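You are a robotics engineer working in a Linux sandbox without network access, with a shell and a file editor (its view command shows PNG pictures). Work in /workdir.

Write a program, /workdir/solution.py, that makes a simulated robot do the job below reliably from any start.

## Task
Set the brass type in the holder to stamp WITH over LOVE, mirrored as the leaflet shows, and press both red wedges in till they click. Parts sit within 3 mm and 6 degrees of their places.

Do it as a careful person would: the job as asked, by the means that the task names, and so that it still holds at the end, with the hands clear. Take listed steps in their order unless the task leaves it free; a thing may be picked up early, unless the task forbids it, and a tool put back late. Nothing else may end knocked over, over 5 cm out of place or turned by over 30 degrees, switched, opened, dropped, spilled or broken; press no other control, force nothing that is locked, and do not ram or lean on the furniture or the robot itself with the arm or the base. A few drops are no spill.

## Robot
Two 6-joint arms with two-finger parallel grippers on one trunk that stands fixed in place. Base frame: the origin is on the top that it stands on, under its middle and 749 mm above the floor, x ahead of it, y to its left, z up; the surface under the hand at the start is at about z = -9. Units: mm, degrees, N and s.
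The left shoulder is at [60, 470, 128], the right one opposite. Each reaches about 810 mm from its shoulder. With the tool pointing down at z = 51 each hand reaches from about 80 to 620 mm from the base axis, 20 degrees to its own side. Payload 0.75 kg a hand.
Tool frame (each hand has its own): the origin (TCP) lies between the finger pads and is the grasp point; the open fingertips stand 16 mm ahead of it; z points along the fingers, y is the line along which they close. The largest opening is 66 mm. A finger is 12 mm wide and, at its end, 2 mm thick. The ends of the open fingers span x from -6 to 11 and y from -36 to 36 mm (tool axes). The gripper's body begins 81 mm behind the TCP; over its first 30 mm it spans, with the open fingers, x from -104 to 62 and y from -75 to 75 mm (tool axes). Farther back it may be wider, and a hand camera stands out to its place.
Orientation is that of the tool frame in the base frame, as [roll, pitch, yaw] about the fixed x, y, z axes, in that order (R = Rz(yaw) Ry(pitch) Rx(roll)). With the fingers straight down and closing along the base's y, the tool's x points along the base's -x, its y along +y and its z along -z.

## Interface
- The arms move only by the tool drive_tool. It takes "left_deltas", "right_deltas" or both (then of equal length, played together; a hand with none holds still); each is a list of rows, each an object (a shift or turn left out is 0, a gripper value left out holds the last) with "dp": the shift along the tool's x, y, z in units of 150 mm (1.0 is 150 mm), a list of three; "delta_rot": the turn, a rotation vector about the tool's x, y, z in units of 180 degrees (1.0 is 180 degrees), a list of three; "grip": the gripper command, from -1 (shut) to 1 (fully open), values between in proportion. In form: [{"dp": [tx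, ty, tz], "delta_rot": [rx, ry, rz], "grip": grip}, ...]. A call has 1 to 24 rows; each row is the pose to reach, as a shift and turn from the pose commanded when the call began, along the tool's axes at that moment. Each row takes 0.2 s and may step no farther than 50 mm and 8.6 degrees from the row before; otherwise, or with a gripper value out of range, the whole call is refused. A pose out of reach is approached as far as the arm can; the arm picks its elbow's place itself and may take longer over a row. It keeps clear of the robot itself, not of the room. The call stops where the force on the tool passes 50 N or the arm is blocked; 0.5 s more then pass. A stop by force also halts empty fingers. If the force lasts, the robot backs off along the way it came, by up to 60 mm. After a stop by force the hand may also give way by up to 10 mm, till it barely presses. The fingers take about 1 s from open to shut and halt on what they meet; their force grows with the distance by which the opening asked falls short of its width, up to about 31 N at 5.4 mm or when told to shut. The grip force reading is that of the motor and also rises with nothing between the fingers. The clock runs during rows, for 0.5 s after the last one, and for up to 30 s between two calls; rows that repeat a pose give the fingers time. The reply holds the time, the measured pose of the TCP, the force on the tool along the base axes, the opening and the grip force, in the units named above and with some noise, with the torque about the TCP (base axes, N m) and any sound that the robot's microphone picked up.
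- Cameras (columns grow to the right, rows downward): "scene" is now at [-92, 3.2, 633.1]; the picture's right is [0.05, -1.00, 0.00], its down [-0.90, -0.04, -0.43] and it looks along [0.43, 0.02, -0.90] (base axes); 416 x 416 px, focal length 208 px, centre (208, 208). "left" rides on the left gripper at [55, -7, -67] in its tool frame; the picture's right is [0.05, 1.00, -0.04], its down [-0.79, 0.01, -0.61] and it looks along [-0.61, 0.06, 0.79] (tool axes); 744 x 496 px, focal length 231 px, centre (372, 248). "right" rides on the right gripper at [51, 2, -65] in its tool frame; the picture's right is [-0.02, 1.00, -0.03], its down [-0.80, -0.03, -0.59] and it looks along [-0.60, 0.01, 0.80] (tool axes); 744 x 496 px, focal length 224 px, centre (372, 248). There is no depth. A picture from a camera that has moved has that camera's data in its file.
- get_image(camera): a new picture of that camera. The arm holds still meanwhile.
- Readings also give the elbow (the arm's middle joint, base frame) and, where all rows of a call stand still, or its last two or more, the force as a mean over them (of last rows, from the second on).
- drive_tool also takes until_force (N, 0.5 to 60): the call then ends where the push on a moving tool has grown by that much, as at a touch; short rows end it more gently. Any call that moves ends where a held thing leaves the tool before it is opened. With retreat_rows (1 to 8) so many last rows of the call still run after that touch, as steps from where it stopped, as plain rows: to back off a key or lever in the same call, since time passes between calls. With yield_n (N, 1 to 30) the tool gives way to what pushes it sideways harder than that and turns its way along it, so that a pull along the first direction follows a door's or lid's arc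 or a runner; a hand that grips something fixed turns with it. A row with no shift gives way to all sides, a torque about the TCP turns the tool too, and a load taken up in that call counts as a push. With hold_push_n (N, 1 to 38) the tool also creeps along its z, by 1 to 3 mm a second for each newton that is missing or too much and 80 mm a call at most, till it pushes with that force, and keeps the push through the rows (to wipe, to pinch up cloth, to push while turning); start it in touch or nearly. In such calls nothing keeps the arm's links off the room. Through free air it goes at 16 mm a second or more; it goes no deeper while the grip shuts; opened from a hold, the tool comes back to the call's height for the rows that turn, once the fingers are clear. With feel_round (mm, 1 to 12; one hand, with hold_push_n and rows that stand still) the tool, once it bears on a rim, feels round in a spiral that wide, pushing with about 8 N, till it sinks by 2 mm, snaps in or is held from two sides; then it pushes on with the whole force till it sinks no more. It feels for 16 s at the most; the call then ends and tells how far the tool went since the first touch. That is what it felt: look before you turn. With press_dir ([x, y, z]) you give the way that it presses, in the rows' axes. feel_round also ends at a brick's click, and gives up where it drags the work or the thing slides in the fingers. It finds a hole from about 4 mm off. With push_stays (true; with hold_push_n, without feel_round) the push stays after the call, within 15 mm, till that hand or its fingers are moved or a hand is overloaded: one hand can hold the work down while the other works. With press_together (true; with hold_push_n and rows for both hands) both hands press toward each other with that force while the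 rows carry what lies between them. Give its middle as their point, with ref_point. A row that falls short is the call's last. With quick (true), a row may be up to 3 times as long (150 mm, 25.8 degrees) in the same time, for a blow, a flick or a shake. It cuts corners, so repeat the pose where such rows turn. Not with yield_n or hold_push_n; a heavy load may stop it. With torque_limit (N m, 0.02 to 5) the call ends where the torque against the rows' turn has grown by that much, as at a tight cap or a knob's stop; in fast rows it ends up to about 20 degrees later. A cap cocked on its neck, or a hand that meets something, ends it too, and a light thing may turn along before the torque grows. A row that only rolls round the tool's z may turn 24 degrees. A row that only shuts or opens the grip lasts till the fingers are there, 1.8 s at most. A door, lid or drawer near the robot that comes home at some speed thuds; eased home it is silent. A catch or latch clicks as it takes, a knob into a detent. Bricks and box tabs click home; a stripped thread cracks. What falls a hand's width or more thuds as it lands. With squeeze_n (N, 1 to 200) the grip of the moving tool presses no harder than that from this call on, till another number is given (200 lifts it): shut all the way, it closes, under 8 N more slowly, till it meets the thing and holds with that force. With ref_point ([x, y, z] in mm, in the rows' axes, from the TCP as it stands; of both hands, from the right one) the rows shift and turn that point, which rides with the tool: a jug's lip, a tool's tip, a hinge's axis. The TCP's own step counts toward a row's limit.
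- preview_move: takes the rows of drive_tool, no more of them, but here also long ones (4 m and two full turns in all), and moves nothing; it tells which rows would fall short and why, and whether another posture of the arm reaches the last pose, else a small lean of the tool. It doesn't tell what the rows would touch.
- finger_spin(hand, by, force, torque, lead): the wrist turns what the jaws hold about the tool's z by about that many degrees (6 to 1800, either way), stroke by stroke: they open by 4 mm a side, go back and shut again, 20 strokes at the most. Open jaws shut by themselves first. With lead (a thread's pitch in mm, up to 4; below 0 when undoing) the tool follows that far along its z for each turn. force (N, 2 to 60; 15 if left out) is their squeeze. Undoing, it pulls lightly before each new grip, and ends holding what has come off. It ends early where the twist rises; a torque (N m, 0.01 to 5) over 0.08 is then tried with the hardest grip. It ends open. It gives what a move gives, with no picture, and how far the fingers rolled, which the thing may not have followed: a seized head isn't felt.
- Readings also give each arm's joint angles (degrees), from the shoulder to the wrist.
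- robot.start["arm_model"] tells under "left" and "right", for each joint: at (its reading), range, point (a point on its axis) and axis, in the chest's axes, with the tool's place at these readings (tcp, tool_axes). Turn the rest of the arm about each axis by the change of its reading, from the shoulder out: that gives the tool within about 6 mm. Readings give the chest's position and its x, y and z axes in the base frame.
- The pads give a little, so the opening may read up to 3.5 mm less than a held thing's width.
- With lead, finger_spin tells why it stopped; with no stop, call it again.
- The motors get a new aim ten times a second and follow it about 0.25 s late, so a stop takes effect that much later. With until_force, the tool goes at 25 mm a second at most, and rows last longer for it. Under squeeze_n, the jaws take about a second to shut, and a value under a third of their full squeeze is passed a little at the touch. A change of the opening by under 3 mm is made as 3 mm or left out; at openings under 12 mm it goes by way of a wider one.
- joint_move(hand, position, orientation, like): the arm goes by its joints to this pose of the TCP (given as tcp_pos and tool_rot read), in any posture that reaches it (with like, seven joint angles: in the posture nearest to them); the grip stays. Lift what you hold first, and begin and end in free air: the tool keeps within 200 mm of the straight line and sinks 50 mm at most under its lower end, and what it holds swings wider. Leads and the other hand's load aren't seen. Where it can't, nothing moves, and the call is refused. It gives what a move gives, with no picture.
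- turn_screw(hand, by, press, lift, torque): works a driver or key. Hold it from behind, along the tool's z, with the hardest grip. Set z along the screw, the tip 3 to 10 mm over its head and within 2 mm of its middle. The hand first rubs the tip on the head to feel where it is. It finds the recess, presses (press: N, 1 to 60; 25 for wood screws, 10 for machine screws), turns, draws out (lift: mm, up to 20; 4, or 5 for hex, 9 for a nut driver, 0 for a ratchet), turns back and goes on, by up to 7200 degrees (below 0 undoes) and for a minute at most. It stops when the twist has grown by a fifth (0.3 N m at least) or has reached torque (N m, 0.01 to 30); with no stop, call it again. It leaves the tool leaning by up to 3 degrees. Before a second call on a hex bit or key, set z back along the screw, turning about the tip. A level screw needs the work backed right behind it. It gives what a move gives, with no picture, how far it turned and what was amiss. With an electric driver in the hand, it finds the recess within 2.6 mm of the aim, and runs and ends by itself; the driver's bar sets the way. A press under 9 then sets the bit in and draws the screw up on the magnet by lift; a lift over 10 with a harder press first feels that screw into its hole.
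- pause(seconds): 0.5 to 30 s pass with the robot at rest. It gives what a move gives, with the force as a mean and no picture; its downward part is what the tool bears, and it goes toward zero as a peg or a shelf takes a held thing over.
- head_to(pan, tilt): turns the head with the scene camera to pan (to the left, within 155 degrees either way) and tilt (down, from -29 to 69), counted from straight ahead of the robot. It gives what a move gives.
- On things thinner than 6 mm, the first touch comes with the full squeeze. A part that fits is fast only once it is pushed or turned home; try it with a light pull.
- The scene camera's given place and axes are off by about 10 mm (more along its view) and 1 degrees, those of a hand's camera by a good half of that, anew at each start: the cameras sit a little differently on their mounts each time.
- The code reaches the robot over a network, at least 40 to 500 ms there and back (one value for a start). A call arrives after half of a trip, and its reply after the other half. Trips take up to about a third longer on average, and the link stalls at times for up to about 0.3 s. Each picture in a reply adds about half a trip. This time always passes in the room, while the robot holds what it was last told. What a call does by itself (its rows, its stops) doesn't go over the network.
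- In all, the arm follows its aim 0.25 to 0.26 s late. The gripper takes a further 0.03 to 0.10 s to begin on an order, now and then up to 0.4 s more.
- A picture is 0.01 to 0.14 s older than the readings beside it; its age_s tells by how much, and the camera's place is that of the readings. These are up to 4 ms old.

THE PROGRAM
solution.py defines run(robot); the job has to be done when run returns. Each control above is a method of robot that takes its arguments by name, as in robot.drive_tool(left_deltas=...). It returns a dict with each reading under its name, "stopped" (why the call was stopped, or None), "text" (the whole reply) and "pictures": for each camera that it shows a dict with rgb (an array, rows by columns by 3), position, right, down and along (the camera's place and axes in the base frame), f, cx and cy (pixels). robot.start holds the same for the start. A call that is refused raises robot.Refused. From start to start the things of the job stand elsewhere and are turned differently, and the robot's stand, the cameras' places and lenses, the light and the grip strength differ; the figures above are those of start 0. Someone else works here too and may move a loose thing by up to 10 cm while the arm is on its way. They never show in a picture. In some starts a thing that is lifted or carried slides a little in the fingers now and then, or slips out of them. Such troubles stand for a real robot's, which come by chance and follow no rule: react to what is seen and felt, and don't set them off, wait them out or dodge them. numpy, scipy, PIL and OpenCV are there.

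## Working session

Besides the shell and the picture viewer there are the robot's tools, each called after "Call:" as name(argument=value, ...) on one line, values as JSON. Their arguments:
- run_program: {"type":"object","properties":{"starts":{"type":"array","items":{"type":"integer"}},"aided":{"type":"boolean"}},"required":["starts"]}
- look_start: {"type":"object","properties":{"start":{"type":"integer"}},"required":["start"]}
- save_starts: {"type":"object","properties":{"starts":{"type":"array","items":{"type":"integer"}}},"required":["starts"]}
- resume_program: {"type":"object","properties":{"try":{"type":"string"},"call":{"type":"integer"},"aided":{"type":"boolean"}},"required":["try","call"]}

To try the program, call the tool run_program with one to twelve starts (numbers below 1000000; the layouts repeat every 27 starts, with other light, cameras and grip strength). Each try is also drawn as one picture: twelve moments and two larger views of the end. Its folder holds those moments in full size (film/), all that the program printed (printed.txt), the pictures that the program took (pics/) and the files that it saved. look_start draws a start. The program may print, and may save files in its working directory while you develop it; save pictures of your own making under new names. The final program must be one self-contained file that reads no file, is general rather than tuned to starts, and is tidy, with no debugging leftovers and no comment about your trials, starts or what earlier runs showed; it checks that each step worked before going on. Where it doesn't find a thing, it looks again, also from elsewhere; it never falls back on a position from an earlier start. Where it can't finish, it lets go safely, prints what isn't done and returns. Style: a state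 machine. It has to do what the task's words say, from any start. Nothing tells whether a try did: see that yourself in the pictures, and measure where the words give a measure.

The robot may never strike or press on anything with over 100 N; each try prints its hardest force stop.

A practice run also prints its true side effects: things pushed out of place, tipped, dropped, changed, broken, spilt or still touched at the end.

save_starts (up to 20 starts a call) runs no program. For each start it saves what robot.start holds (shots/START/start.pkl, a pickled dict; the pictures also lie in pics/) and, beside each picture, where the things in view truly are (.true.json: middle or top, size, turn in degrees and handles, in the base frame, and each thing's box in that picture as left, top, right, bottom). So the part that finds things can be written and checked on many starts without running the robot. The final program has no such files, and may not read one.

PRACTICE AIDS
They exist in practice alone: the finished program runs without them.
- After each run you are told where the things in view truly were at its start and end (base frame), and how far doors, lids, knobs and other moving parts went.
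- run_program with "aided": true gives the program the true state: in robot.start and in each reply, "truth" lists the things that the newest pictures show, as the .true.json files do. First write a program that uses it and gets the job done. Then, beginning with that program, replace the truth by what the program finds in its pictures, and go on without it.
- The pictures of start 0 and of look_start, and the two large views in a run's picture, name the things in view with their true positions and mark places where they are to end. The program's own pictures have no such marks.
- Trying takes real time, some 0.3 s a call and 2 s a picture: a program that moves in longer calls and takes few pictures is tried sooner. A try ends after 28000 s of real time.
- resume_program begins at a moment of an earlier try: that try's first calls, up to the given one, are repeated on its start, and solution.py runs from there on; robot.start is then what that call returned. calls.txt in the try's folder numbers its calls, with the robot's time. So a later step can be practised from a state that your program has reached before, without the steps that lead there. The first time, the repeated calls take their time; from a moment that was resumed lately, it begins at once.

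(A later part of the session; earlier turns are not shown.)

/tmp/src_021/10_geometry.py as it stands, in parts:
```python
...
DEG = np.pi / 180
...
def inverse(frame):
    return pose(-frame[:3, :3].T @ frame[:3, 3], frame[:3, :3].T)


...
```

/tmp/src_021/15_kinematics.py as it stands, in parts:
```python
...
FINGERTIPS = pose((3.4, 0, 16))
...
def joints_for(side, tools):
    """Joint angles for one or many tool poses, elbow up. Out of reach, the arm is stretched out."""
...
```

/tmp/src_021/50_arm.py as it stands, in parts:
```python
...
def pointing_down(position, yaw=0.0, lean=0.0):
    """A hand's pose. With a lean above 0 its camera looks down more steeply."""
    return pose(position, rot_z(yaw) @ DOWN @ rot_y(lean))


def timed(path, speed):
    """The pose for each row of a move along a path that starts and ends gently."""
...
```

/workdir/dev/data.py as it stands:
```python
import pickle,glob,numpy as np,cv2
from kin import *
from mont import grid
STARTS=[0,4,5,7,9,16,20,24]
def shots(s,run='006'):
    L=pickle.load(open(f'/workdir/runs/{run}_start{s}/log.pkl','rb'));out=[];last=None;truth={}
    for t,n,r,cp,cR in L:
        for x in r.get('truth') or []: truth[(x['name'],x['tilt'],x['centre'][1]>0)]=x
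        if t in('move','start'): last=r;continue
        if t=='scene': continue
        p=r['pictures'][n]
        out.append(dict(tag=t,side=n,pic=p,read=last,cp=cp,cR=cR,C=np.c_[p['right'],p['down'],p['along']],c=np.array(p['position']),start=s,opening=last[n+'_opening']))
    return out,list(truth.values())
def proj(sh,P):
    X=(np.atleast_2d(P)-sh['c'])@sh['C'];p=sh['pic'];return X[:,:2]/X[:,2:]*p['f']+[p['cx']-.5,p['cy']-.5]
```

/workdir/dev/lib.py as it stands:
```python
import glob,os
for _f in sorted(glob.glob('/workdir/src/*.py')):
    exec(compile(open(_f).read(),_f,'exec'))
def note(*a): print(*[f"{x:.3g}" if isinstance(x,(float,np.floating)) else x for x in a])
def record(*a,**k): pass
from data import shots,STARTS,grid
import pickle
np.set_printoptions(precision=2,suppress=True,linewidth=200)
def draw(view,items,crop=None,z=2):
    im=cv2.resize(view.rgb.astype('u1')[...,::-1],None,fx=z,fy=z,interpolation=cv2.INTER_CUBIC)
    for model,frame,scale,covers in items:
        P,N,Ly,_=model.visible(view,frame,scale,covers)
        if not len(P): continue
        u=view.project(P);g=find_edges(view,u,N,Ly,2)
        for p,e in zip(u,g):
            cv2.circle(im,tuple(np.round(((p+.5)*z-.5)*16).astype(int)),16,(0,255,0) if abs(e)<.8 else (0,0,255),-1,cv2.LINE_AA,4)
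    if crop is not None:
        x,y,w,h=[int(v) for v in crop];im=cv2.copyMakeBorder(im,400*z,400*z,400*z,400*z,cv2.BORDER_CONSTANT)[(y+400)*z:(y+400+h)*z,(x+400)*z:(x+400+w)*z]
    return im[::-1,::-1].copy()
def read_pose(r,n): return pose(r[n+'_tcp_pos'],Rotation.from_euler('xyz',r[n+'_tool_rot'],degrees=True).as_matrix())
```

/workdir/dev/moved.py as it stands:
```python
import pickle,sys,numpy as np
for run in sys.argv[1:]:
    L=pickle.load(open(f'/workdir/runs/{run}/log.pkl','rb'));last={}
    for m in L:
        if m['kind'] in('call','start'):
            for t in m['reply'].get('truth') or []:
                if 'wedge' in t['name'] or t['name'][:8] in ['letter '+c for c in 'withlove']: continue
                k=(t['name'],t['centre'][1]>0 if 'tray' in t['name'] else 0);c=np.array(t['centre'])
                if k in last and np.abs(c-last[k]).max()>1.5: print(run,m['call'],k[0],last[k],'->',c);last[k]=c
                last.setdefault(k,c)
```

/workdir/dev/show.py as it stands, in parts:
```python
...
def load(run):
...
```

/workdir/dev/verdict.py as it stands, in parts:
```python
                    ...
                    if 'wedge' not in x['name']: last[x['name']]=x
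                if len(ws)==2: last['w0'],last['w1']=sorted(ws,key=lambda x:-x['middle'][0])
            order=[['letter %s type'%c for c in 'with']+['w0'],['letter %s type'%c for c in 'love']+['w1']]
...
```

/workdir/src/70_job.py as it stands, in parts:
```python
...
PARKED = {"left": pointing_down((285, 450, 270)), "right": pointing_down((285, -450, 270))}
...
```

```bash
cd /workdir && python3 - <<'E'
import pickle
L=pickle.load(open('/workdir/runs/023_start23/log.pkl','rb'))
T=[m['reply']['truth'] for m in L if m['kind']=='call' and m['reply'].get('pictures') and m['reply'].get('truth')]
print(T[-1][0])
for m in L:
    if m['kind']=='call' and m['call'] in (1,2,3): print([l for l in m['reply']['text'].splitlines() if l.startswith('left') and ('pos' in l or 'rot' in l or 'reach' in l or 'angles' in l)])
E
grep -v "found\|holder\|calibration\|in hand\|track\|CHOOSE\|over slot" runs/023_start1/notes.txt | grep -B6 -A48 "SETBACK" | cut -c1-170
```

```text
{'name': 'letter w type', 'centre': [373.0, -22.0, 22.0], 'size': [28.0, 23.0, 22.0], 'yaw': -90.0, 'tilt': 0, 'foot_top_z': [11.0, 33.0]}
['left_tcp_pos: [350.8, 37.3, 213.5]', 'left_tool_rot: [179.3, -0.4, 179.6]', 'left_joint angles: [56.1, 40.3, 0.0, 31.3, -0.1, 109.2, 55.7]']
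['left_tcp_pos: [345.4, 47.5, 253.1]', 'left_tool_rot: [179.8, -0.2, -179.9]', 'left_joint angles: [55.9, 44.1, 0.0, 15.7, 0.1, 120.5, 56.0]', 'left hand out of reach, approached as far as the arm can: row 4 (row 4: the arm is stretched; short by 13.0 mm and 0.0 degrees)']
['left_tcp_pos: [344.4, 45.9, 257.6]', 'left_tool_rot: [-179.4, 0.3, 180.0]', 'left_joint angles: [56.1, 44.1, 0.0, 14.7, 0.1, 120.5, 56.1]']
[40 p15 100s] plan W left costs 0.0948 0.294 0 grasp z [ 0.09 0. -1. ] to [360.27 -3.54 5.11] [0. 0. 1.]
[40 p15 100s] STATE PICK
[46 p18 111s] at grasp [ 0.74 0.04 1.33 1.34 -0.14 -0.57] 35.1
[47 p18 112s] closed 25.7 26.2 32.9
[49 p19 115s] STATE INSERT
[50 p19 118s] REPLY drive_tool stopped in row 9 (left hand): the held thing left the tool; the commanded pose is now the measured one | ["left joints allow a turn about t
[50 p19 118s] SETBACK the left arm was stopped: stopped in row 9 (left hand): the held thing left the tool; the commanded pose is now the measured one
[50 p19 118s] STATE RECOVER
[51 p19 120s] STATE SEARCH
[52 p19 121s] sync left [ 0. 0.87 0.41 -0.01 0.05 0.02] None
[54 p20 123s] stray [342.59 305.56 9.54]
[54 p20 123s] STATE INSPECT
[56 p21 129s] STATE EXAMINE
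[67 p26 155s] examined 5 0.871 [341.22 302.71 7.81] [ 0. -0.02 -1. ]
[67 p26 155s] STATE PLAN
[67 p26 155s] plan W left costs 0.5 0.864 6.38 grasp z [-0.71 0. 0.71] to [238.83 141.61 5.26] [-1. 0. 0.]
[67 p26 155s] STATE PICK
[74 p29 176s] at grasp [-0.03 -0.34 -0.21 0.13 -0.05 -0.26] 35.1
[75 p29 178s] closed 25.7 26.2 33.2
[77 p30 180s] STATE PUT_DOWN
[83 p31 194s] STATE INSPECT
[85 p32 198s] STATE EXAMINE
[96 p37 226s] examined 5 0.885 [226.36 142.1 5.08] [-1. -0. -0.]
[96 p37 226s] STATE PLAN
[96 p37 226s] plan W left costs 0.545 0.826 2.52 grasp z [ 0.71 0. -0.71] to [226.52 51.61 -10.46] [0. 0. 1.]
[96 p37 226s] STATE PICK
[102 p40 241s] at grasp [ 0.52 0.2 -0.4 0.56 0.09 -0.09] 35.6
[103 p40 243s] closed 25.9 26.2 32.7
[105 p41 246s] STATE PUT_DOWN
[111 p42 262s] STATE INSPECT
[113 p43 267s] STATE PLAN
[113 p43 267s] plan W right costs 0.0365 0.00793 0 grasp z [ 0. 0. -1.] to [360.27 -3.54 5.11] [0. 0. 1.]
[113 p43 267s] STATE PICK
[115 p43 274s] sync right [-0. 0.43 0.41 -0.01 0.09 0.02] None
[122 p46 287s] at grasp [ 0.29 0.93 1.43 -0.13 0.47 -0.07] 35.1
[123 p46 289s] closed 25.7 26.2 33.2
[125 p47 291s] STATE INSERT
[132 p50 303s] down [-1.69 0.05 2.57 0.07 -0.47 0.17]
[133 p50 305s] slid [-0.12 -0.19 2.27 0.08 0.13 0.06]
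[135 p50 309s] STATE CHECK_SLOT
[136 p51 309s] SET W 0.947 [0.12 0.07 0.22] -1.08 0.717
[136 p51 309s] STATE INSPECT
[138 p52 313s] STATE PLAN
[138 p52 313s] plan I right costs 0.00309 0.656 0 grasp z [ 0. 0. -1.] to [357.9 18.45 5.46] [0. 0. 1.]
[138 p52 313s] STATE PICK
[144 p55 322s] at grasp [-0.28 -0.37 -1.25 -0.02 -0.28 -0.03] 35.6
[145 p55 324s] closed 25.1 26.1 33.6
[147 p56 326s] STATE INSERT
[155 p59 340s] down [-3.71 0.12 4.35 0.02 0.35 -0.04]
[156 p59 342s] slid [-0.21 -0.02 3.56 -0. 0.33 0.24]
[158 p59 346s] STATE CHECK_SLOT
[159 p60 346s] SET I 0.953 [-0.57 0.46 0.03] -0.481 0.5
[159 p60 346s] STATE INSPECT
[161 p61 350s] STATE PLAN
[161 p61 350s] plan T right costs 0.0253 0.235 0 grasp z [-0.17 0. -0.98] to [356.68 35.31 5.77] [0. 0. 1.]
```

```bash
cd /workdir && sed -i "s/'middle'/'centre'/g" dev/verdict.py && python3 dev/verdict.py 022_start15 023 | cut -c1-150; python3 dev/moved.py 023_start1 2>&1 | tail -8; cd dev; cat > s1.py <<'E'
from lib import *
rows=[]
for s in range(80):
    st=pickle.load(open(f'/workdir/shots/{s}/start.pkl','rb'))
    for side in('left','right'):
        h=read_pose(st,side)@FINGERTIPS;top=max(h[2,3],290);g=PARKED[side]
        P=timed([h]+[pointing_down(p) for p in ((*h[:2,3],top),(g[0,3],h[1,3],top),g[:3,3])],150)
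        q=joints_for(side,P@inverse(FINGERTIPS))/DEG
        rows.append((q[:,2].min(),s,side,h[:3,3],q[0],q[:,4].max()))
rows.sort(key=lambda r:r[0])
for r in rows[:14]: print(*r)
P=np.array([r[3] for r in rows]);print(P.min(0),P.max(0), np.abs(P[:,1]).min())
E
python3 s1.py
```

```text
022_start15 OK  [367 p129 686s] cpu 37 snaps 2 ['30.0', '27.3'] picks 12 search 0
     [314 p112 575s] SETBACK the wedge is no longer where it was
     [336 p121 627s] REPLY drive_tool None | ["left joints allow a turn about the tool's z of: [60.0, -280.0]", 'heard: pop']
     TRUTH BAD [array([20., 15., 21., 49.]), array([20., 22., 21., 85.])]
023_start0 OK  [329 p113 657s] cpu 27.8 snaps 2 ['30.2', '19.5'] picks 11 search 0
023_start1 OK  [417 p151 868s] cpu 47.7 snaps 2 ['9.7', '9.9'] picks 14 search 1
     [50 p19 118s] SETBACK the left arm was stopped: stopped in row 9 (left hand): the held thing left the tool; the commanded pose is now the measure
023_start15 OK  [331 p114 596s] cpu 30.4 snaps 2 ['27.5', '24.3'] picks 11 search 0
023_start22 OK  [335 p118 634s] cpu 30.1 snaps 2 ['13.8', '33.8'] picks 11 search 0
023_start23 OK  [401 p137 737s] cpu 37.6 snaps 2 ['25.5', '21.7'] picks 15 search 0
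     [2 p0 2s] SETBACK the left arm was stopped: out of reach
023_start24 OK  [344 p113 647s] cpu 26.9 snaps 2 ['21.9', '31.8'] picks 11 search 0
023_start25 OK  [428 p150 1015s] cpu 47.4 snaps 2 ['29.8', '22.4'] picks 14 search 2
     [263 p92 607s] SETBACK the left arm was stopped: stopped in row 13 (left hand): the held thing left the tool; the commanded pose is now the measu
     [289 p102 674s] SETBACK the left arm was stopped: stopped in row 8 (left hand): the held thing left the tool; the commanded pose is now the measu
023_start26 OK  [335 p112 636s] cpu 28.7 snaps 2 ['25.8', '29.4'] picks 10 search 0
023_start1 50 letter n type [358. 256.   9.] -> [360. 238.   9.]
11.227 2 right [284.23 -14.29 193.94] [ 63.42  36.13  37.91   0.08 107.02  63.26] 127.34405789187842
11.227 3 right [285.09 -15.87 190.53] [ 63.31  35.14  40.33  -0.05 105.43  63.02] 127.30882907541954
11.227 6 right [344.63 -54.86 193.94] [ 55.26  34.43  40.94  -0.02 105.62  55.06] 128.13195978559966
11.227 8 left [346.23  39.74 192.44] [-56.04  39.84  31.47  -0.04 109.6  -55.77] 127.42952766406867
11.227 19 right [281.96 -42.97 247.73] [ 62.17  32.76  33.03   0.02 115.05  61.93] 128.35638149649301
11.227 21 right [339.83 -77.14 192.74] [ 54.21  27.67  52.68   0.01 100.57  53.93] 128.47379965578662
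11.227 23 left [346.63  37.78 196.24] [-56.14  41.84  27.01   0.01 112.14 -55.77] 127.41532007779418
11.227 24 right [285.66   3.67 195.33] [ 64.16  45.61  20.06   0.1  115.19  64.1 ] 127.72404312926774
11.227 26 right [342.16 -68.11 188.23] [ 54.61  29.79  50.05  -0.   100.95  54.42] 127.73647047524128
11.227 29 right [281.43 -43.   214.64] [ 62.21  28.67  46.77   0.05 105.6   61.95] 128.1250126116974
11.227 30 right [283.66 -28.44 190.83] [ 62.76  31.09  47.32   0.07 102.45  62.49] 127.77557289205802
11.227 34 right [343.81 -61.46 192.74] [ 54.87  32.35  44.81   0.05 103.89  54.79] 128.4037271558682
11.227 35 left [348.53  24.97 192.34] [-56.74  50.52  11.23  -0.   119.24 -56.46] 127.52011325151345
11.227 36 right [281.86 -44.26 227.53] [ 62.11  29.42  42.89   0.02 108.59  62.02] 127.72109389282451
[ 259.66 -583.47  178.3 ] [413.38 472.56 319.43] 1.408408128848119
```

```bash
cd /workdir && wc -l src/*.py && grep -n "def \|^class " src/70_job.py && cat dev/s1.py
```

```text
    19 src/00_head.py
   106 src/10_geometry.py
    48 src/15_kinematics.py
   196 src/20_tracking.py
   176 src/30_models.py
   180 src/40_detection.py
    94 src/42_examine.py
    93 src/45_overview.py
   209 src/50_arm.py
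    99 src/55_calibration.py
   111 src/60_room.py
   200 src/65_planning.py
   481 src/70_job.py
  2012 total
11:class State(Enum):
34:class Slot:
44:    def done(self):
48:def empty_slots():
60:def around(yaw):
64:class Job:
67:    def __init__(self, robot):
78:    def placed(self, without=None):
82:    def parts(self, without=None):
85:    def holder_solids(self, margin=0.0):
88:    def lay_out(self, without=None):
91:    def covers(self, view, point, without=None):
98:    def sight_holder(self, view):
101:    def holder_in(self, view):
106:    def grounds_at(self, spot):
114:    def on_holder(self, spot):
117:    def scan(self, view, centre, radius):
140:    def lose_part(self, place):
146:    def usual_places(self):
155:    def travel(self, arm, goal, speed=170.0, grip=None):
163:    def look_at(self, arms, point, distance, **choices):
167:    def look_over(self, place, distance, radius, **choices):
172:    def track_part(self, search=0):
180:    def see_in_hand(self):
193:    def release(self):
199:    def views_of_holder(self):
205:    def seen_in_slot(self, view, holder, slot, part):
221:    def clear_view(self):
229:    def overview(self):
237:    def calibrate(self):
251:    def survey(self):
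261:    def choose(self):
282:    def search(self):
293:    def inspect(self):
305:    def examine(self):
323:    def plan(self):
334:    def pick(self):
355:    def put_down(self):
363:    def insert(self):
370:        def hand_for(aside, height):
395:    def check_slot(self):
406:    def press(self):
422:    def check_all(self):
432:    def recover(self):
455:    def let_go(self):
462:    def retreat(self):
468:def run(robot):
from lib import *
rows=[]
for s in range(80):
    st=pickle.load(open(f'/workdir/shots/{s}/start.pkl','rb'))
    for side in('left','right'):
        h=read_pose(st,side)@FINGERTIPS;top=max(h[2,3],290);g=PARKED[side]
        P=timed([h]+[pointing_down(p) for p in ((*h[:2,3],top),(g[0,3],h[1,3],top),g[:3,3])],150)
        q=joints_for(side,P@inverse(FINGERTIPS))/DEG
        rows.append((q[:,2].min(),s,side,h[:3,3],q[0],q[:,4].max()))
rows.sort(key=lambda r:r[0])
for r in rows[:14]: print(*r)
P=np.array([r[3] for r in rows]);print(P.min(0),P.max(0), np.abs(P[:,1]).min())
```

```bash
cd /workdir && cat src/70_job.py
```

```text
# ------------------------------------------------------------------------------------- the job

LINES = (("W", "I", "T", "H", WEDGE), ("L", "O", "V", "E", WEDGE))
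PARKED = {"left": pointing_down((285, 450, 270)), "right": pointing_down((285, -450, 270))}
DROP = 3.0
WAY_IN = (27.0, 13.0, DROP)
SETBACKS_A_PART, PICKS_A_PART = 8, 16


class State(Enum):
    CLEAR_VIEW = auto()
    OVERVIEW = auto()
    CALIBRATE = auto()
    SURVEY = auto()
    CHOOSE = auto()
    SEARCH = auto()
    INSPECT = auto()
    EXAMINE = auto()
    PLAN = auto()
    PICK = auto()
    PUT_DOWN = auto()
    INSERT = auto()
    CHECK_SLOT = auto()
    PRESS = auto()
    CHECK_ALL = auto()
    RECOVER = auto()
    LET_GO = auto()
    RETREAT = auto()
    DONE = auto()


@dataclass(eq=False)
class Slot:
    """A place in a holder of scale 1, and the part as last seen there, in the holder's frame."""
    name: str
    line: int
    place: np.ndarray
    before: list
    part: Part = None
    locked: bool = False

    @property
    def done(self):
        return self.part is not None and (self.locked or self.name != WEDGE)


def empty_slots():
    slots = []
    for number, (names, y) in enumerate(zip(LINES, (LINE_OFFSET, -LINE_OFFSET)), 1):
        edge, line = CHANNEL_LENGTH / 2, []
        for name in names:
            line.append(Slot(name, number, np.array([edge - WIDTHS[name] / 2, y, 0]), line.copy()))
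            edge -= WIDTHS[name]
        line[-1].place[0] -= (edge + CHANNEL_LENGTH / 2) / 2
        slots += line
    return slots


def around(yaw):
    return yaw + np.arange(-45, 46, 15)


class Job:
    """The state machine. Each state is the method of its name, and returns the next state."""

    def __init__(self, robot):
        self.robot = robot
        self.arms = [Arm(robot, side) for side in ("left", "right")]
        self.arms[0].other, self.arms[1].other = self.arms[::-1]
        self.slots = empty_slots()
        self.loose, self.to_search, self.dismissed, self.failed = [], [], [], []
        self.setbacks, self.picks, self.calibrated = 0, 0, False
        self.calibration = self.room = self.arm = self.slot = self.part = self.transfer = self.in_hand = None

    # What is where.

    def placed(self, without=None):
        parts = [slot.part for slot in self.slots if slot.part not in (None, without)]
        return [part.at(self.calibration.holder @ part.frame) for part in parts]

    def parts(self, without=None):
        return [part for part in self.loose if part is not without] + self.placed(without)

    def holder_solids(self, margin=0.0):
        return [solid.at(self.calibration.holder, margin, self.calibration.scale) for solid in holder_model().solids]

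    def lay_out(self, without=None):
        self.room.lay_out(self.calibration.table, self.holder_solids() + [part.solid() for part in self.parts(without)])

    def covers(self, view, point, without=None):
        """The solids that may hide a thing at this point, in the camera's frame."""
        solids = [part.solid(0.7) for part in self.parts(without) if norm(part.middle - point) < 90]
        if norm(self.calibration.holder[:3, 3] - point) < 150:
            solids += self.holder_solids(0.3)
        return [solid.at(inverse(view.pose)) for solid in solids]

    def sight_holder(self, view):
        return self.calibration.sight_holder(self.arm, view, [part.solid(1.0).at(inverse(view.pose)) for part in self.parts()])

    def holder_in(self, view):
        """The holder's pose as this view shows it; if too little of it shows, as calibrated."""
        seen = self.sight_holder(view)
        return self.calibration.holder if seen is None else seen

    def grounds_at(self, spot):
        """The heights at which a part may rest near this spot."""
        holder, scale = self.calibration.holder, self.calibration.scale
        grounds = [self.room.ground_at(spot)]
        if self.on_holder(spot):
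            grounds += [holder[2, 3] + height * scale for height in (0, CHANNEL_DEPTH, TYPE_HEIGHT)]
        return grounds

    def on_holder(self, spot):
        return np.all(np.abs(apply(inverse(self.calibration.holder), spot)[:2]) < (100, 70))

    def scan(self, view, centre, radius):
        """Brings the list of loose parts round a point up to date, and gives those seen now."""
        scale = self.calibration.scale
        found = upright_letters(view, centre, scale, radius + 20)
        for patch in unexplained(view, WEDGE, [part for part in self.placed() if part.name == WEDGE]):
            spot = view.on_plane(patch.mean(0), centre[2] + 12)
            if norm(spot[:2] - centre[:2]) < radius:
                covers = [solid.at(inverse(view.pose)) for solid in self.holder_solids(0.3) if self.on_holder(spot)]
                wedge = max((resting_wedge(view, scale, patch.mean(0), ground, covers) for ground in self.grounds_at(spot)),
                            key=lambda each: each.score)
                found += [wedge] * int(wedge.score > 0.7)
        seen = []
        for part in found:
            note("found", part.name, part.score, part.middle, part.ground, part.frame[:3, 2], yaw_of(part.frame) / DEG)  #dev
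            part = grounded(view, part, min(self.grounds_at(part.middle), key=lambda ground: abs(ground - part.ground)))
            known = [old for old in self.parts() if norm(old.middle - part.middle) < 15]
            if all(old in self.loose and part.score > min(old.score - 0.05, SURE) for old in known):
                if part.score >= SURE:
                    known += [old for old in self.loose if old.name == part.name != WEDGE]
                self.loose = [old for old in self.loose if old not in known] + [part]
                seen.append(part)
        return seen

    def lose_part(self, place):
        """Forgets where the part at hand is, and notes where to look for it first."""
        self.loose = [part for part in self.loose if part is not self.part]
        self.to_search = [(place[:2], yaw) for yaw in (0, 120, -120)] + self.usual_places()
        self.in_hand, self.dismissed = None, []

    def usual_places(self):
        places = [tray.mean(0) for tray in self.room.trays] + [self.calibration.holder[:2, 3]]
        if self.slot.name == WEDGE:
            places = [spot + self.room.shift for spot in self.room.overview.red_spots] + places
        table = box((330, 160, 480), (0, 200, -200, 400, -400), (0,))[:, :2]
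        return [(place, yaw) for yaw in (80, -80) for place in (*places, *table)]

    # Moves that several states share.

    def travel(self, arm, goal, speed=170.0, grip=None):
        if self.arm not in (None, arm):
            self.travel(self.arm, PARKED[self.arm.side], grip=WIDE_OPEN)
        self.arm = arm
        self.lay_out(self.part)
        arm.fall_in_step()
        arm.follow(plan_path(self.room, arm, goal), speed, grip)

    def look_at(self, arms, point, distance, **choices):
        self.travel(*plan_look(self.room, arms, point, distance, **choices), grip=WIDE_OPEN)
        return self.arm.look()

    def look_over(self, place, distance, radius, **choices):
        centre = np.r_[place[:2], self.room.ground_at(place)]
        view = self.look_at(self.arms, centre, distance, **choices)
        return view, self.scan(view, centre, radius)

    def track_part(self, search=0):
        view, part = self.arm.look(), self.part
        seen = fit_part(view, part, in_camera(view, spread(3, (1, 1, 4))), self.covers(view, part.middle, part), search=search)
        note("track", seen.score, difference(seen.frame, part.frame) / spread(1, 1), "ground", seen.ground)  #dev
        if seen.score < (0.45 if part.tumbled else 0.68):
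            raise Setback(f"the {part.name} is no longer where it was")
        part.frame = seen.frame

    def see_in_hand(self):
        """Checks that the part is still held, and how. Gives the view, or None if that isn't clear from it."""
        arm, part = self.arm, self.part
        if arm.opening < 0.6 * part.size.min():
            raise Setback(f"the {part.name} has slipped out of the fingers")
        view = arm.look()
        part.frame = arm.hand @ self.in_hand
        seen = held_part(view, part, arm.hand, self.covers(view, part.middle, part))
        if seen.score < 0.55:
            return None
        part.frame, self.in_hand = seen.frame, inverse(arm.hand) @ seen.frame
        return view

    def release(self):
        arm = self.arm
        self.part.frame, self.in_hand = arm.hand @ self.in_hand, None
        arm.set_grip(arm.opening + GRIP_PLAY)
        arm.go(arm.hand @ pose(-HOVER * UP))

    def views_of_holder(self):
        """Views from one side after another, each with the holder's pose as it shows it."""
        for yaw in (0, 120, -120):
            view = self.look_at(self.arms, self.calibration.holder[:3, 3], 150, yaws=around(yaw), slant=5)
            yield view, self.holder_in(view)

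    def seen_in_slot(self, view, holder, slot, part):
        """A part as the view shows it if it sits in this slot, else None; both in the holder's frame."""
        expected = part.at(holder @ part.frame)
        covers = self.covers(view, expected.middle, slot.part or self.part)
        seen = fit_part(view, expected, in_camera(view, spread(2, 2)), covers, search=3)
        height, tilt = seen.frame[2, 3] - holder[2, 3], norm(difference(seen.frame, expected.frame)[3:])
        position = apply(inverse(holder), grounded(view, seen, holder[2, 3]).middle) - UP * part.size / 2
        off = position - slot.place * part.scale
        note("SET", seen.name, seen.score, off, height, tilt / DEG)  #dev
        least_score, most_height, most_tilt = (0.55, 8, 10 * DEG) if slot.name == WEDGE else (0.75, 3.5, 5 * DEG)
        if seen.score < least_score or norm(off[:2]) > 3.5 or height > most_height or tilt > most_tilt:
            return None
        return Part(part.name, pose(position, part.frame[:3, :3]), part.scale)

    # The states.

    def clear_view(self):
        for arm in self.arms:
            arm.fall_in_step()
            start, goal = arm.hand, PARKED[arm.side]
            top = max(start[2, 3], 290)
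            arm.follow([pointing_down(point) for point in ((*start[:2, 3], top), (goal[0, 3], start[1, 3], top), goal[:3, 3])])
        return State.OVERVIEW

    def overview(self):
        self.robot.head_to(pan=8 * np.sin(2 * self.setbacks), tilt=62 - 3 * (self.setbacks % 3))
        overview = Overview(View(self.robot.get_image(camera="scene")["pictures"]["scene"]))
        self.calibration = Calibration(self.arms, overview.holder)
        self.room = Room(overview, np.zeros(2))
        note("overview", overview.holder, [tray.mean(0) for tray in overview.trays], overview.red_spots, overview.sides)  #dev
        return State.CALIBRATE

    def calibrate(self):
        for arm, inward in zip(self.arms, (-60, 60)):
            sightings = 0
            for yaw, slant in ((0, 10), (80, 10), (0, 35), (-80, 10), (160, 10), (40, 25), (-40, 25)):
                if sightings < 4:
                    view = self.look_at([arm], self.calibration.holder[:3, 3], 170 if sightings else 220,
                                        yaws=around(inward + yaw), slant=slant)
                    sightings += self.sight_holder(view) is not None
            if sightings < 3:
                raise Setback("the holder isn't found")
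            self.room = Room(self.room.overview, self.calibration.holder[:2, 3] - self.room.overview.holder)
        self.calibrated = True
        return State.SURVEY

    def survey(self):
        for tray in sorted(self.room.trays, key=lambda corners: corners[:, 1].mean()):
            for yaw in (0, 180):
                self.look_over(tray.mean(0), 200, 150, yaws=around(yaw))
        for spot in self.room.overview.red_spots:
            wedges = [part for part in self.loose if part.name == WEDGE]
            if len(wedges) < 2 and all(norm(wedge.middle[:2] - spot - self.room.shift) > 50 for wedge in wedges):
                self.look_over(spot + self.room.shift, 180, 70)
        return State.CHOOSE

    def choose(self):
        open_slots = [slot for slot in self.slots if not slot.done]
        if not open_slots:
            return State.CHECK_ALL
        slot, self.transfer = open_slots[0], None
        if slot is not self.slot:
            self.slot, self.setbacks, self.picks, self.failed = slot, 0, 0, []
            self.to_search = self.usual_places()
            for arm in self.arms:
                arm.clicked = False
        if slot.part is not None:
            return State.PRESS
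        parts = [part for part in self.loose if part.name == slot.name]
        if len(parts) < sum(each.name == slot.name for each in open_slots) and self.to_search:
            return State.SEARCH
        if not parts:
            print(f"The {slot.name} isn't to be found.")
            return State.RETREAT
        self.part = max(parts, key=lambda part: part.score + 0.1 * part.frame[2, 2] + self.on_holder(part.middle))
        return State.INSPECT

    def search(self):
        (place, yaw), name = self.to_search.pop(0), self.slot.name
        with suppress(NoView):
            view, _ = self.look_over(place, 210, 160, yaws=around(yaw), slant=25)
            known = [part for part in self.parts() if part.score > 0.8 or part.name == name]
            for spot in stray_spots(view, name, known, self.calibration.table + 20):
                note("stray", spot)  #dev
                if norm(spot[:2] - place) < 160 and all(norm(spot - other) > 30 for other in self.dismissed):
                    self.loose.append(Part(name, pose(spot - 12 * UP), self.calibration.scale, -norm(spot[:2] - place) / 1000))
        return State.CHOOSE

    def inspect(self):
        part = self.part
        choices = dict(yaws=around(110 * self.setbacks)) if self.setbacks else {}
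        _, seen = self.look_over(part.middle, 150, 110, slant=15, **choices)
        same = [each for each in seen if each.name == part.name and norm(each.middle - part.middle) < 45]
        if same:
            self.part = min(same, key=lambda each: norm(each.middle - part.middle))
            self.loose = [each for each in self.loose if each is not part]
            return State.PLAN if self.part.score >= SURE else State.EXAMINE
        moved = any(each.score >= SURE and (each.name == part.name != WEDGE or norm(each.middle - part.middle) < 15) for each in seen)
        return State.CHOOSE if moved else State.EXAMINE

    def examine(self):
        guess, views = self.part, []
        for yaw in range(-144, 145, 72):
            with suppress(NoView):
                views.append(self.look_at([self.arm], guess.middle, 140, yaws=(yaw - 15, yaw, yaw + 15), slant=42))
        self.loose = [part for part in self.loose if part is not guess and norm(part.middle - guess.middle) > 15]
        near = [part for part in self.parts() if part.score >= SURE and norm(part.middle - guess.middle) < 80]
        solids = [part.solid(0.7) for part in near] + self.holder_solids(0.3) * int(self.on_holder(guess.middle))
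        self.part = examine(views, solids, guess) if views else None
        note("examined", len(views), *(() if self.part is None else (self.part.score, self.part.middle, self.part.frame[:3, 2])))  #dev
        if self.part is None or self.part.score < 0.55 or any(norm(part.middle - self.part.middle) < 12 for part in near):
            self.dismissed.append(guess.middle)
            self.to_search.insert(0, (guess.middle[:2], 120 * len(self.dismissed)))
            return State.CHOOSE
        self.part.score = min(self.part.score, SURE - 0.01)
        self.loose.append(self.part)
        return State.PLAN

    def plan(self):
        self.picks += 1
        if self.picks > PICKS_A_PART:
            print(f"The {self.slot.name} can't be brought to its place.")
            return State.RETREAT
        self.loose = [part for part in self.loose if part.score > 0]
        self.lay_out(self.part)
        goal = self.calibration.holder @ pose(self.slot.place * self.calibration.scale + DROP * UP)
        self.transfer = plan_transfer(self.room, self.arms, self.part, goal, self.failed)
        return State.PICK

    def pick(self):
        arm, grasp, part = self.transfer.arm, self.transfer.grasp, self.part
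        span = span_of(part, grasp)
        self.travel(arm, part.frame @ grasp @ pose(-HOVER * UP), grip=span + GRIP_PLAY)
        for back, search in ((17, 5), (0, 0)):
            self.track_part(search)
            arm.go(part.frame @ grasp @ pose(-back * UP))
        self.track_part()
        off = difference(inverse(part.frame @ grasp) @ arm.hand, np.eye(4))
        note("at grasp", off / spread(1, 1), arm.opening)  #dev
        if norm(off[:3]) > 3.5:
            raise Setback(f"the fingers didn't get round the {part.name}")
        arm.set_grip(0)
        note("closed", arm.opening, span, arm.reply[f"{arm.side}_gripper_force"])  #dev
        if not -4 < arm.opening - span < (3.5 if part.tumbled else 1.5):
            raise Setback(f"the fingers didn't close on the {part.name}")
        self.in_hand = inverse(grasp @ nudged(np.eye(4), off * (1, 0, 1, 0, 1, 0)))
        arm.go(shifted(arm.hand, 30 * UP))
        self.see_in_hand()
        return State.INSERT if self.transfer.final else State.PUT_DOWN

    def put_down(self):
        arm, target = self.arm, self.transfer.target
        self.travel(arm, shifted(target, 20 * UP) @ inverse(self.in_hand), 100)
        self.see_in_hand()
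        arm.go(shifted(target, 0.5 * UP) @ inverse(self.in_hand), 40, touching=True)
        self.release()
        return State.CHOOSE

    def insert(self):
        arm, slot, scale = self.arm, self.slot, self.calibration.scale
        holder = self.calibration.holder
        seat = pose(slot.place * scale, np.round(holder[:3, :3].T @ self.transfer.target[:3, :3]))
        slack = max([0.0] + [other.place[0] * scale - other.part.frame[0, 3] for other in slot.before[-1:]])
        aside = slack / 2 if slot.name == WEDGE else slack + 3.0

        def hand_for(aside, height):
            return holder @ shifted(seat, (-aside, 0, height)) @ inverse(self.in_hand)

        self.travel(arm, hand_for(aside, 36), 100)
        heights, catches = list(WAY_IN), 0
        while heights:
            view, height = self.see_in_hand(), heights.pop(0)
            if view is None:
                raise Setback(f"the {slot.name} sits oddly in the fingers")
            holder = self.holder_in(view)
            note("over slot", difference(inverse(holder) @ arm.hand @ self.in_hand, seat) / spread(1, 1))  #dev
            arm.go(hand_for(aside, height), 40, touching=height == DROP)
            if arm.hand[2, 3] > hand_for(aside, height)[2, 3] + 4.5:
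                heights, catches = list(WAY_IN), catches + 1
                note("SETBACK minor: caught", slot.name, height)  #dev
            if catches == 3:
                raise Setback(f"the {slot.name} catches on something on its way in")
        note("down", difference(inverse(holder) @ arm.hand @ self.in_hand, seat) / spread(1, 1))  #dev
        if slot.name != WEDGE:
            arm.go(hand_for(-1.0, DROP - 0.5), 20, touching=True)
        note("slid", difference(inverse(holder) @ arm.hand @ self.in_hand, seat) / spread(1, 1))  #dev
        self.release()
        self.part.frame = holder @ seat
        return State.CHECK_SLOT

    def check_slot(self):
        view, slot, part = self.arm.look(), self.slot, self.part
        seated = part.at(pose(slot.place * part.scale, np.round(self.calibration.holder[:3, :3].T @ part.frame[:3, :3])))
        for view, holder in itertools.chain([(view, self.holder_in(view))], self.views_of_holder()):
            slot.part = self.seen_in_slot(view, holder, slot, seated)
            if slot.part is not None:
                self.loose.remove(part)
                return State.CHOOSE
        self.lose_part(part.middle)
        raise Setback(f"the {slot.name} doesn't sit in its place")

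    def press(self):
        slot, holder = self.slot, self.calibration.holder
        top = apply(slot.part.frame, UP * slot.part.size)
        self.lay_out(slot.part)
        arm, hand = plan_press(self.room, self.arms, apply(holder, top))
        self.travel(arm, shifted(hand, 25 * UP), grip=0)
        hand = pose(apply(self.holder_in(arm.look()), top), hand[:3, :3])
        arm.go(shifted(hand, 8 * UP), 40)
        arm.go(shifted(hand, -UP), 20, touching=True)
        arm.press_down()
        arm.go(shifted(arm.hand, HOVER * UP))
        slot.locked = any(each.clicked for each in self.arms)
        if not slot.locked:
            raise Setback(f"the wedge of line {slot.line} didn't click")
        return State.CHOOSE

    def check_all(self):
        unseen = self.slots
        for view, holder in self.views_of_holder():
            unseen = [slot for slot in unseen if self.seen_in_slot(view, holder, slot, slot.part) is None]
            if not unseen:
                break
        for slot in unseen:
            slot.part = None
        return State.RETREAT

    def recover(self):
        arm = self.arm
        if arm is None:
            return State.CLEAR_VIEW if self.setbacks < SETBACKS_A_PART else State.DONE
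        if self.transfer is not None:
            self.failed.append(self.transfer)
        if self.in_hand is not None and arm.opening < 0.6 * self.part.size.min():
            self.lose_part(arm.hand[:3, 3])
        elif arm.stopped:
            arm.back_off()
        if self.in_hand is None and arm.grip == 0 and arm.opening > 4:
            arm.set_grip(arm.opening + GRIP_PLAY)
        arm.go(shifted(arm.hand, max(self.calibration.table + TRAVEL_HEIGHT - arm.hand[2, 3], 10) * UP), touching=True)
        if self.in_hand is not None:
            self.transfer = plan_put_down(self.room, arm, self.part.at(arm.hand @ self.in_hand))
            return State.PUT_DOWN if self.setbacks < SETBACKS_A_PART else State.LET_GO
        if self.setbacks >= SETBACKS_A_PART:
            return State.RETREAT
        if not self.calibrated:
            self.travel(arm, PARKED[arm.side])
            return State.OVERVIEW
        return State.CHOOSE

    def let_go(self):
        """Sets the part down on whatever lies under it."""
        part = self.part.at(self.arm.hand @ self.in_hand)
        self.arm.go(shifted(self.arm.hand, (self.room.height_at(part.middle) - part.ground) * UP), 40, touching=True)
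        self.release()
        return State.RETREAT

    def retreat(self):
        if self.arm is not None:
            self.travel(self.arm, PARKED[self.arm.side], grip=WIDE_OPEN)
        return State.DONE


def run(robot):
    job, state = Job(robot), State.CLEAR_VIEW
    while state is not State.DONE:
        note("STATE", state.name)  #dev
        try:
            state = getattr(job, state.name.lower())()
        except (Setback, robot.Refused) as setback:
            print(f"{state.name}: {setback}")
            note("SETBACK", setback)  #dev
            job.setbacks += 1
            state = State.RECOVER if job.setbacks < SETBACKS_A_PART + 4 else State.DONE
    for slot in job.slots:
        if not slot.done:
            print(f"Not done: the {slot.name} of line {slot.line}.")
```

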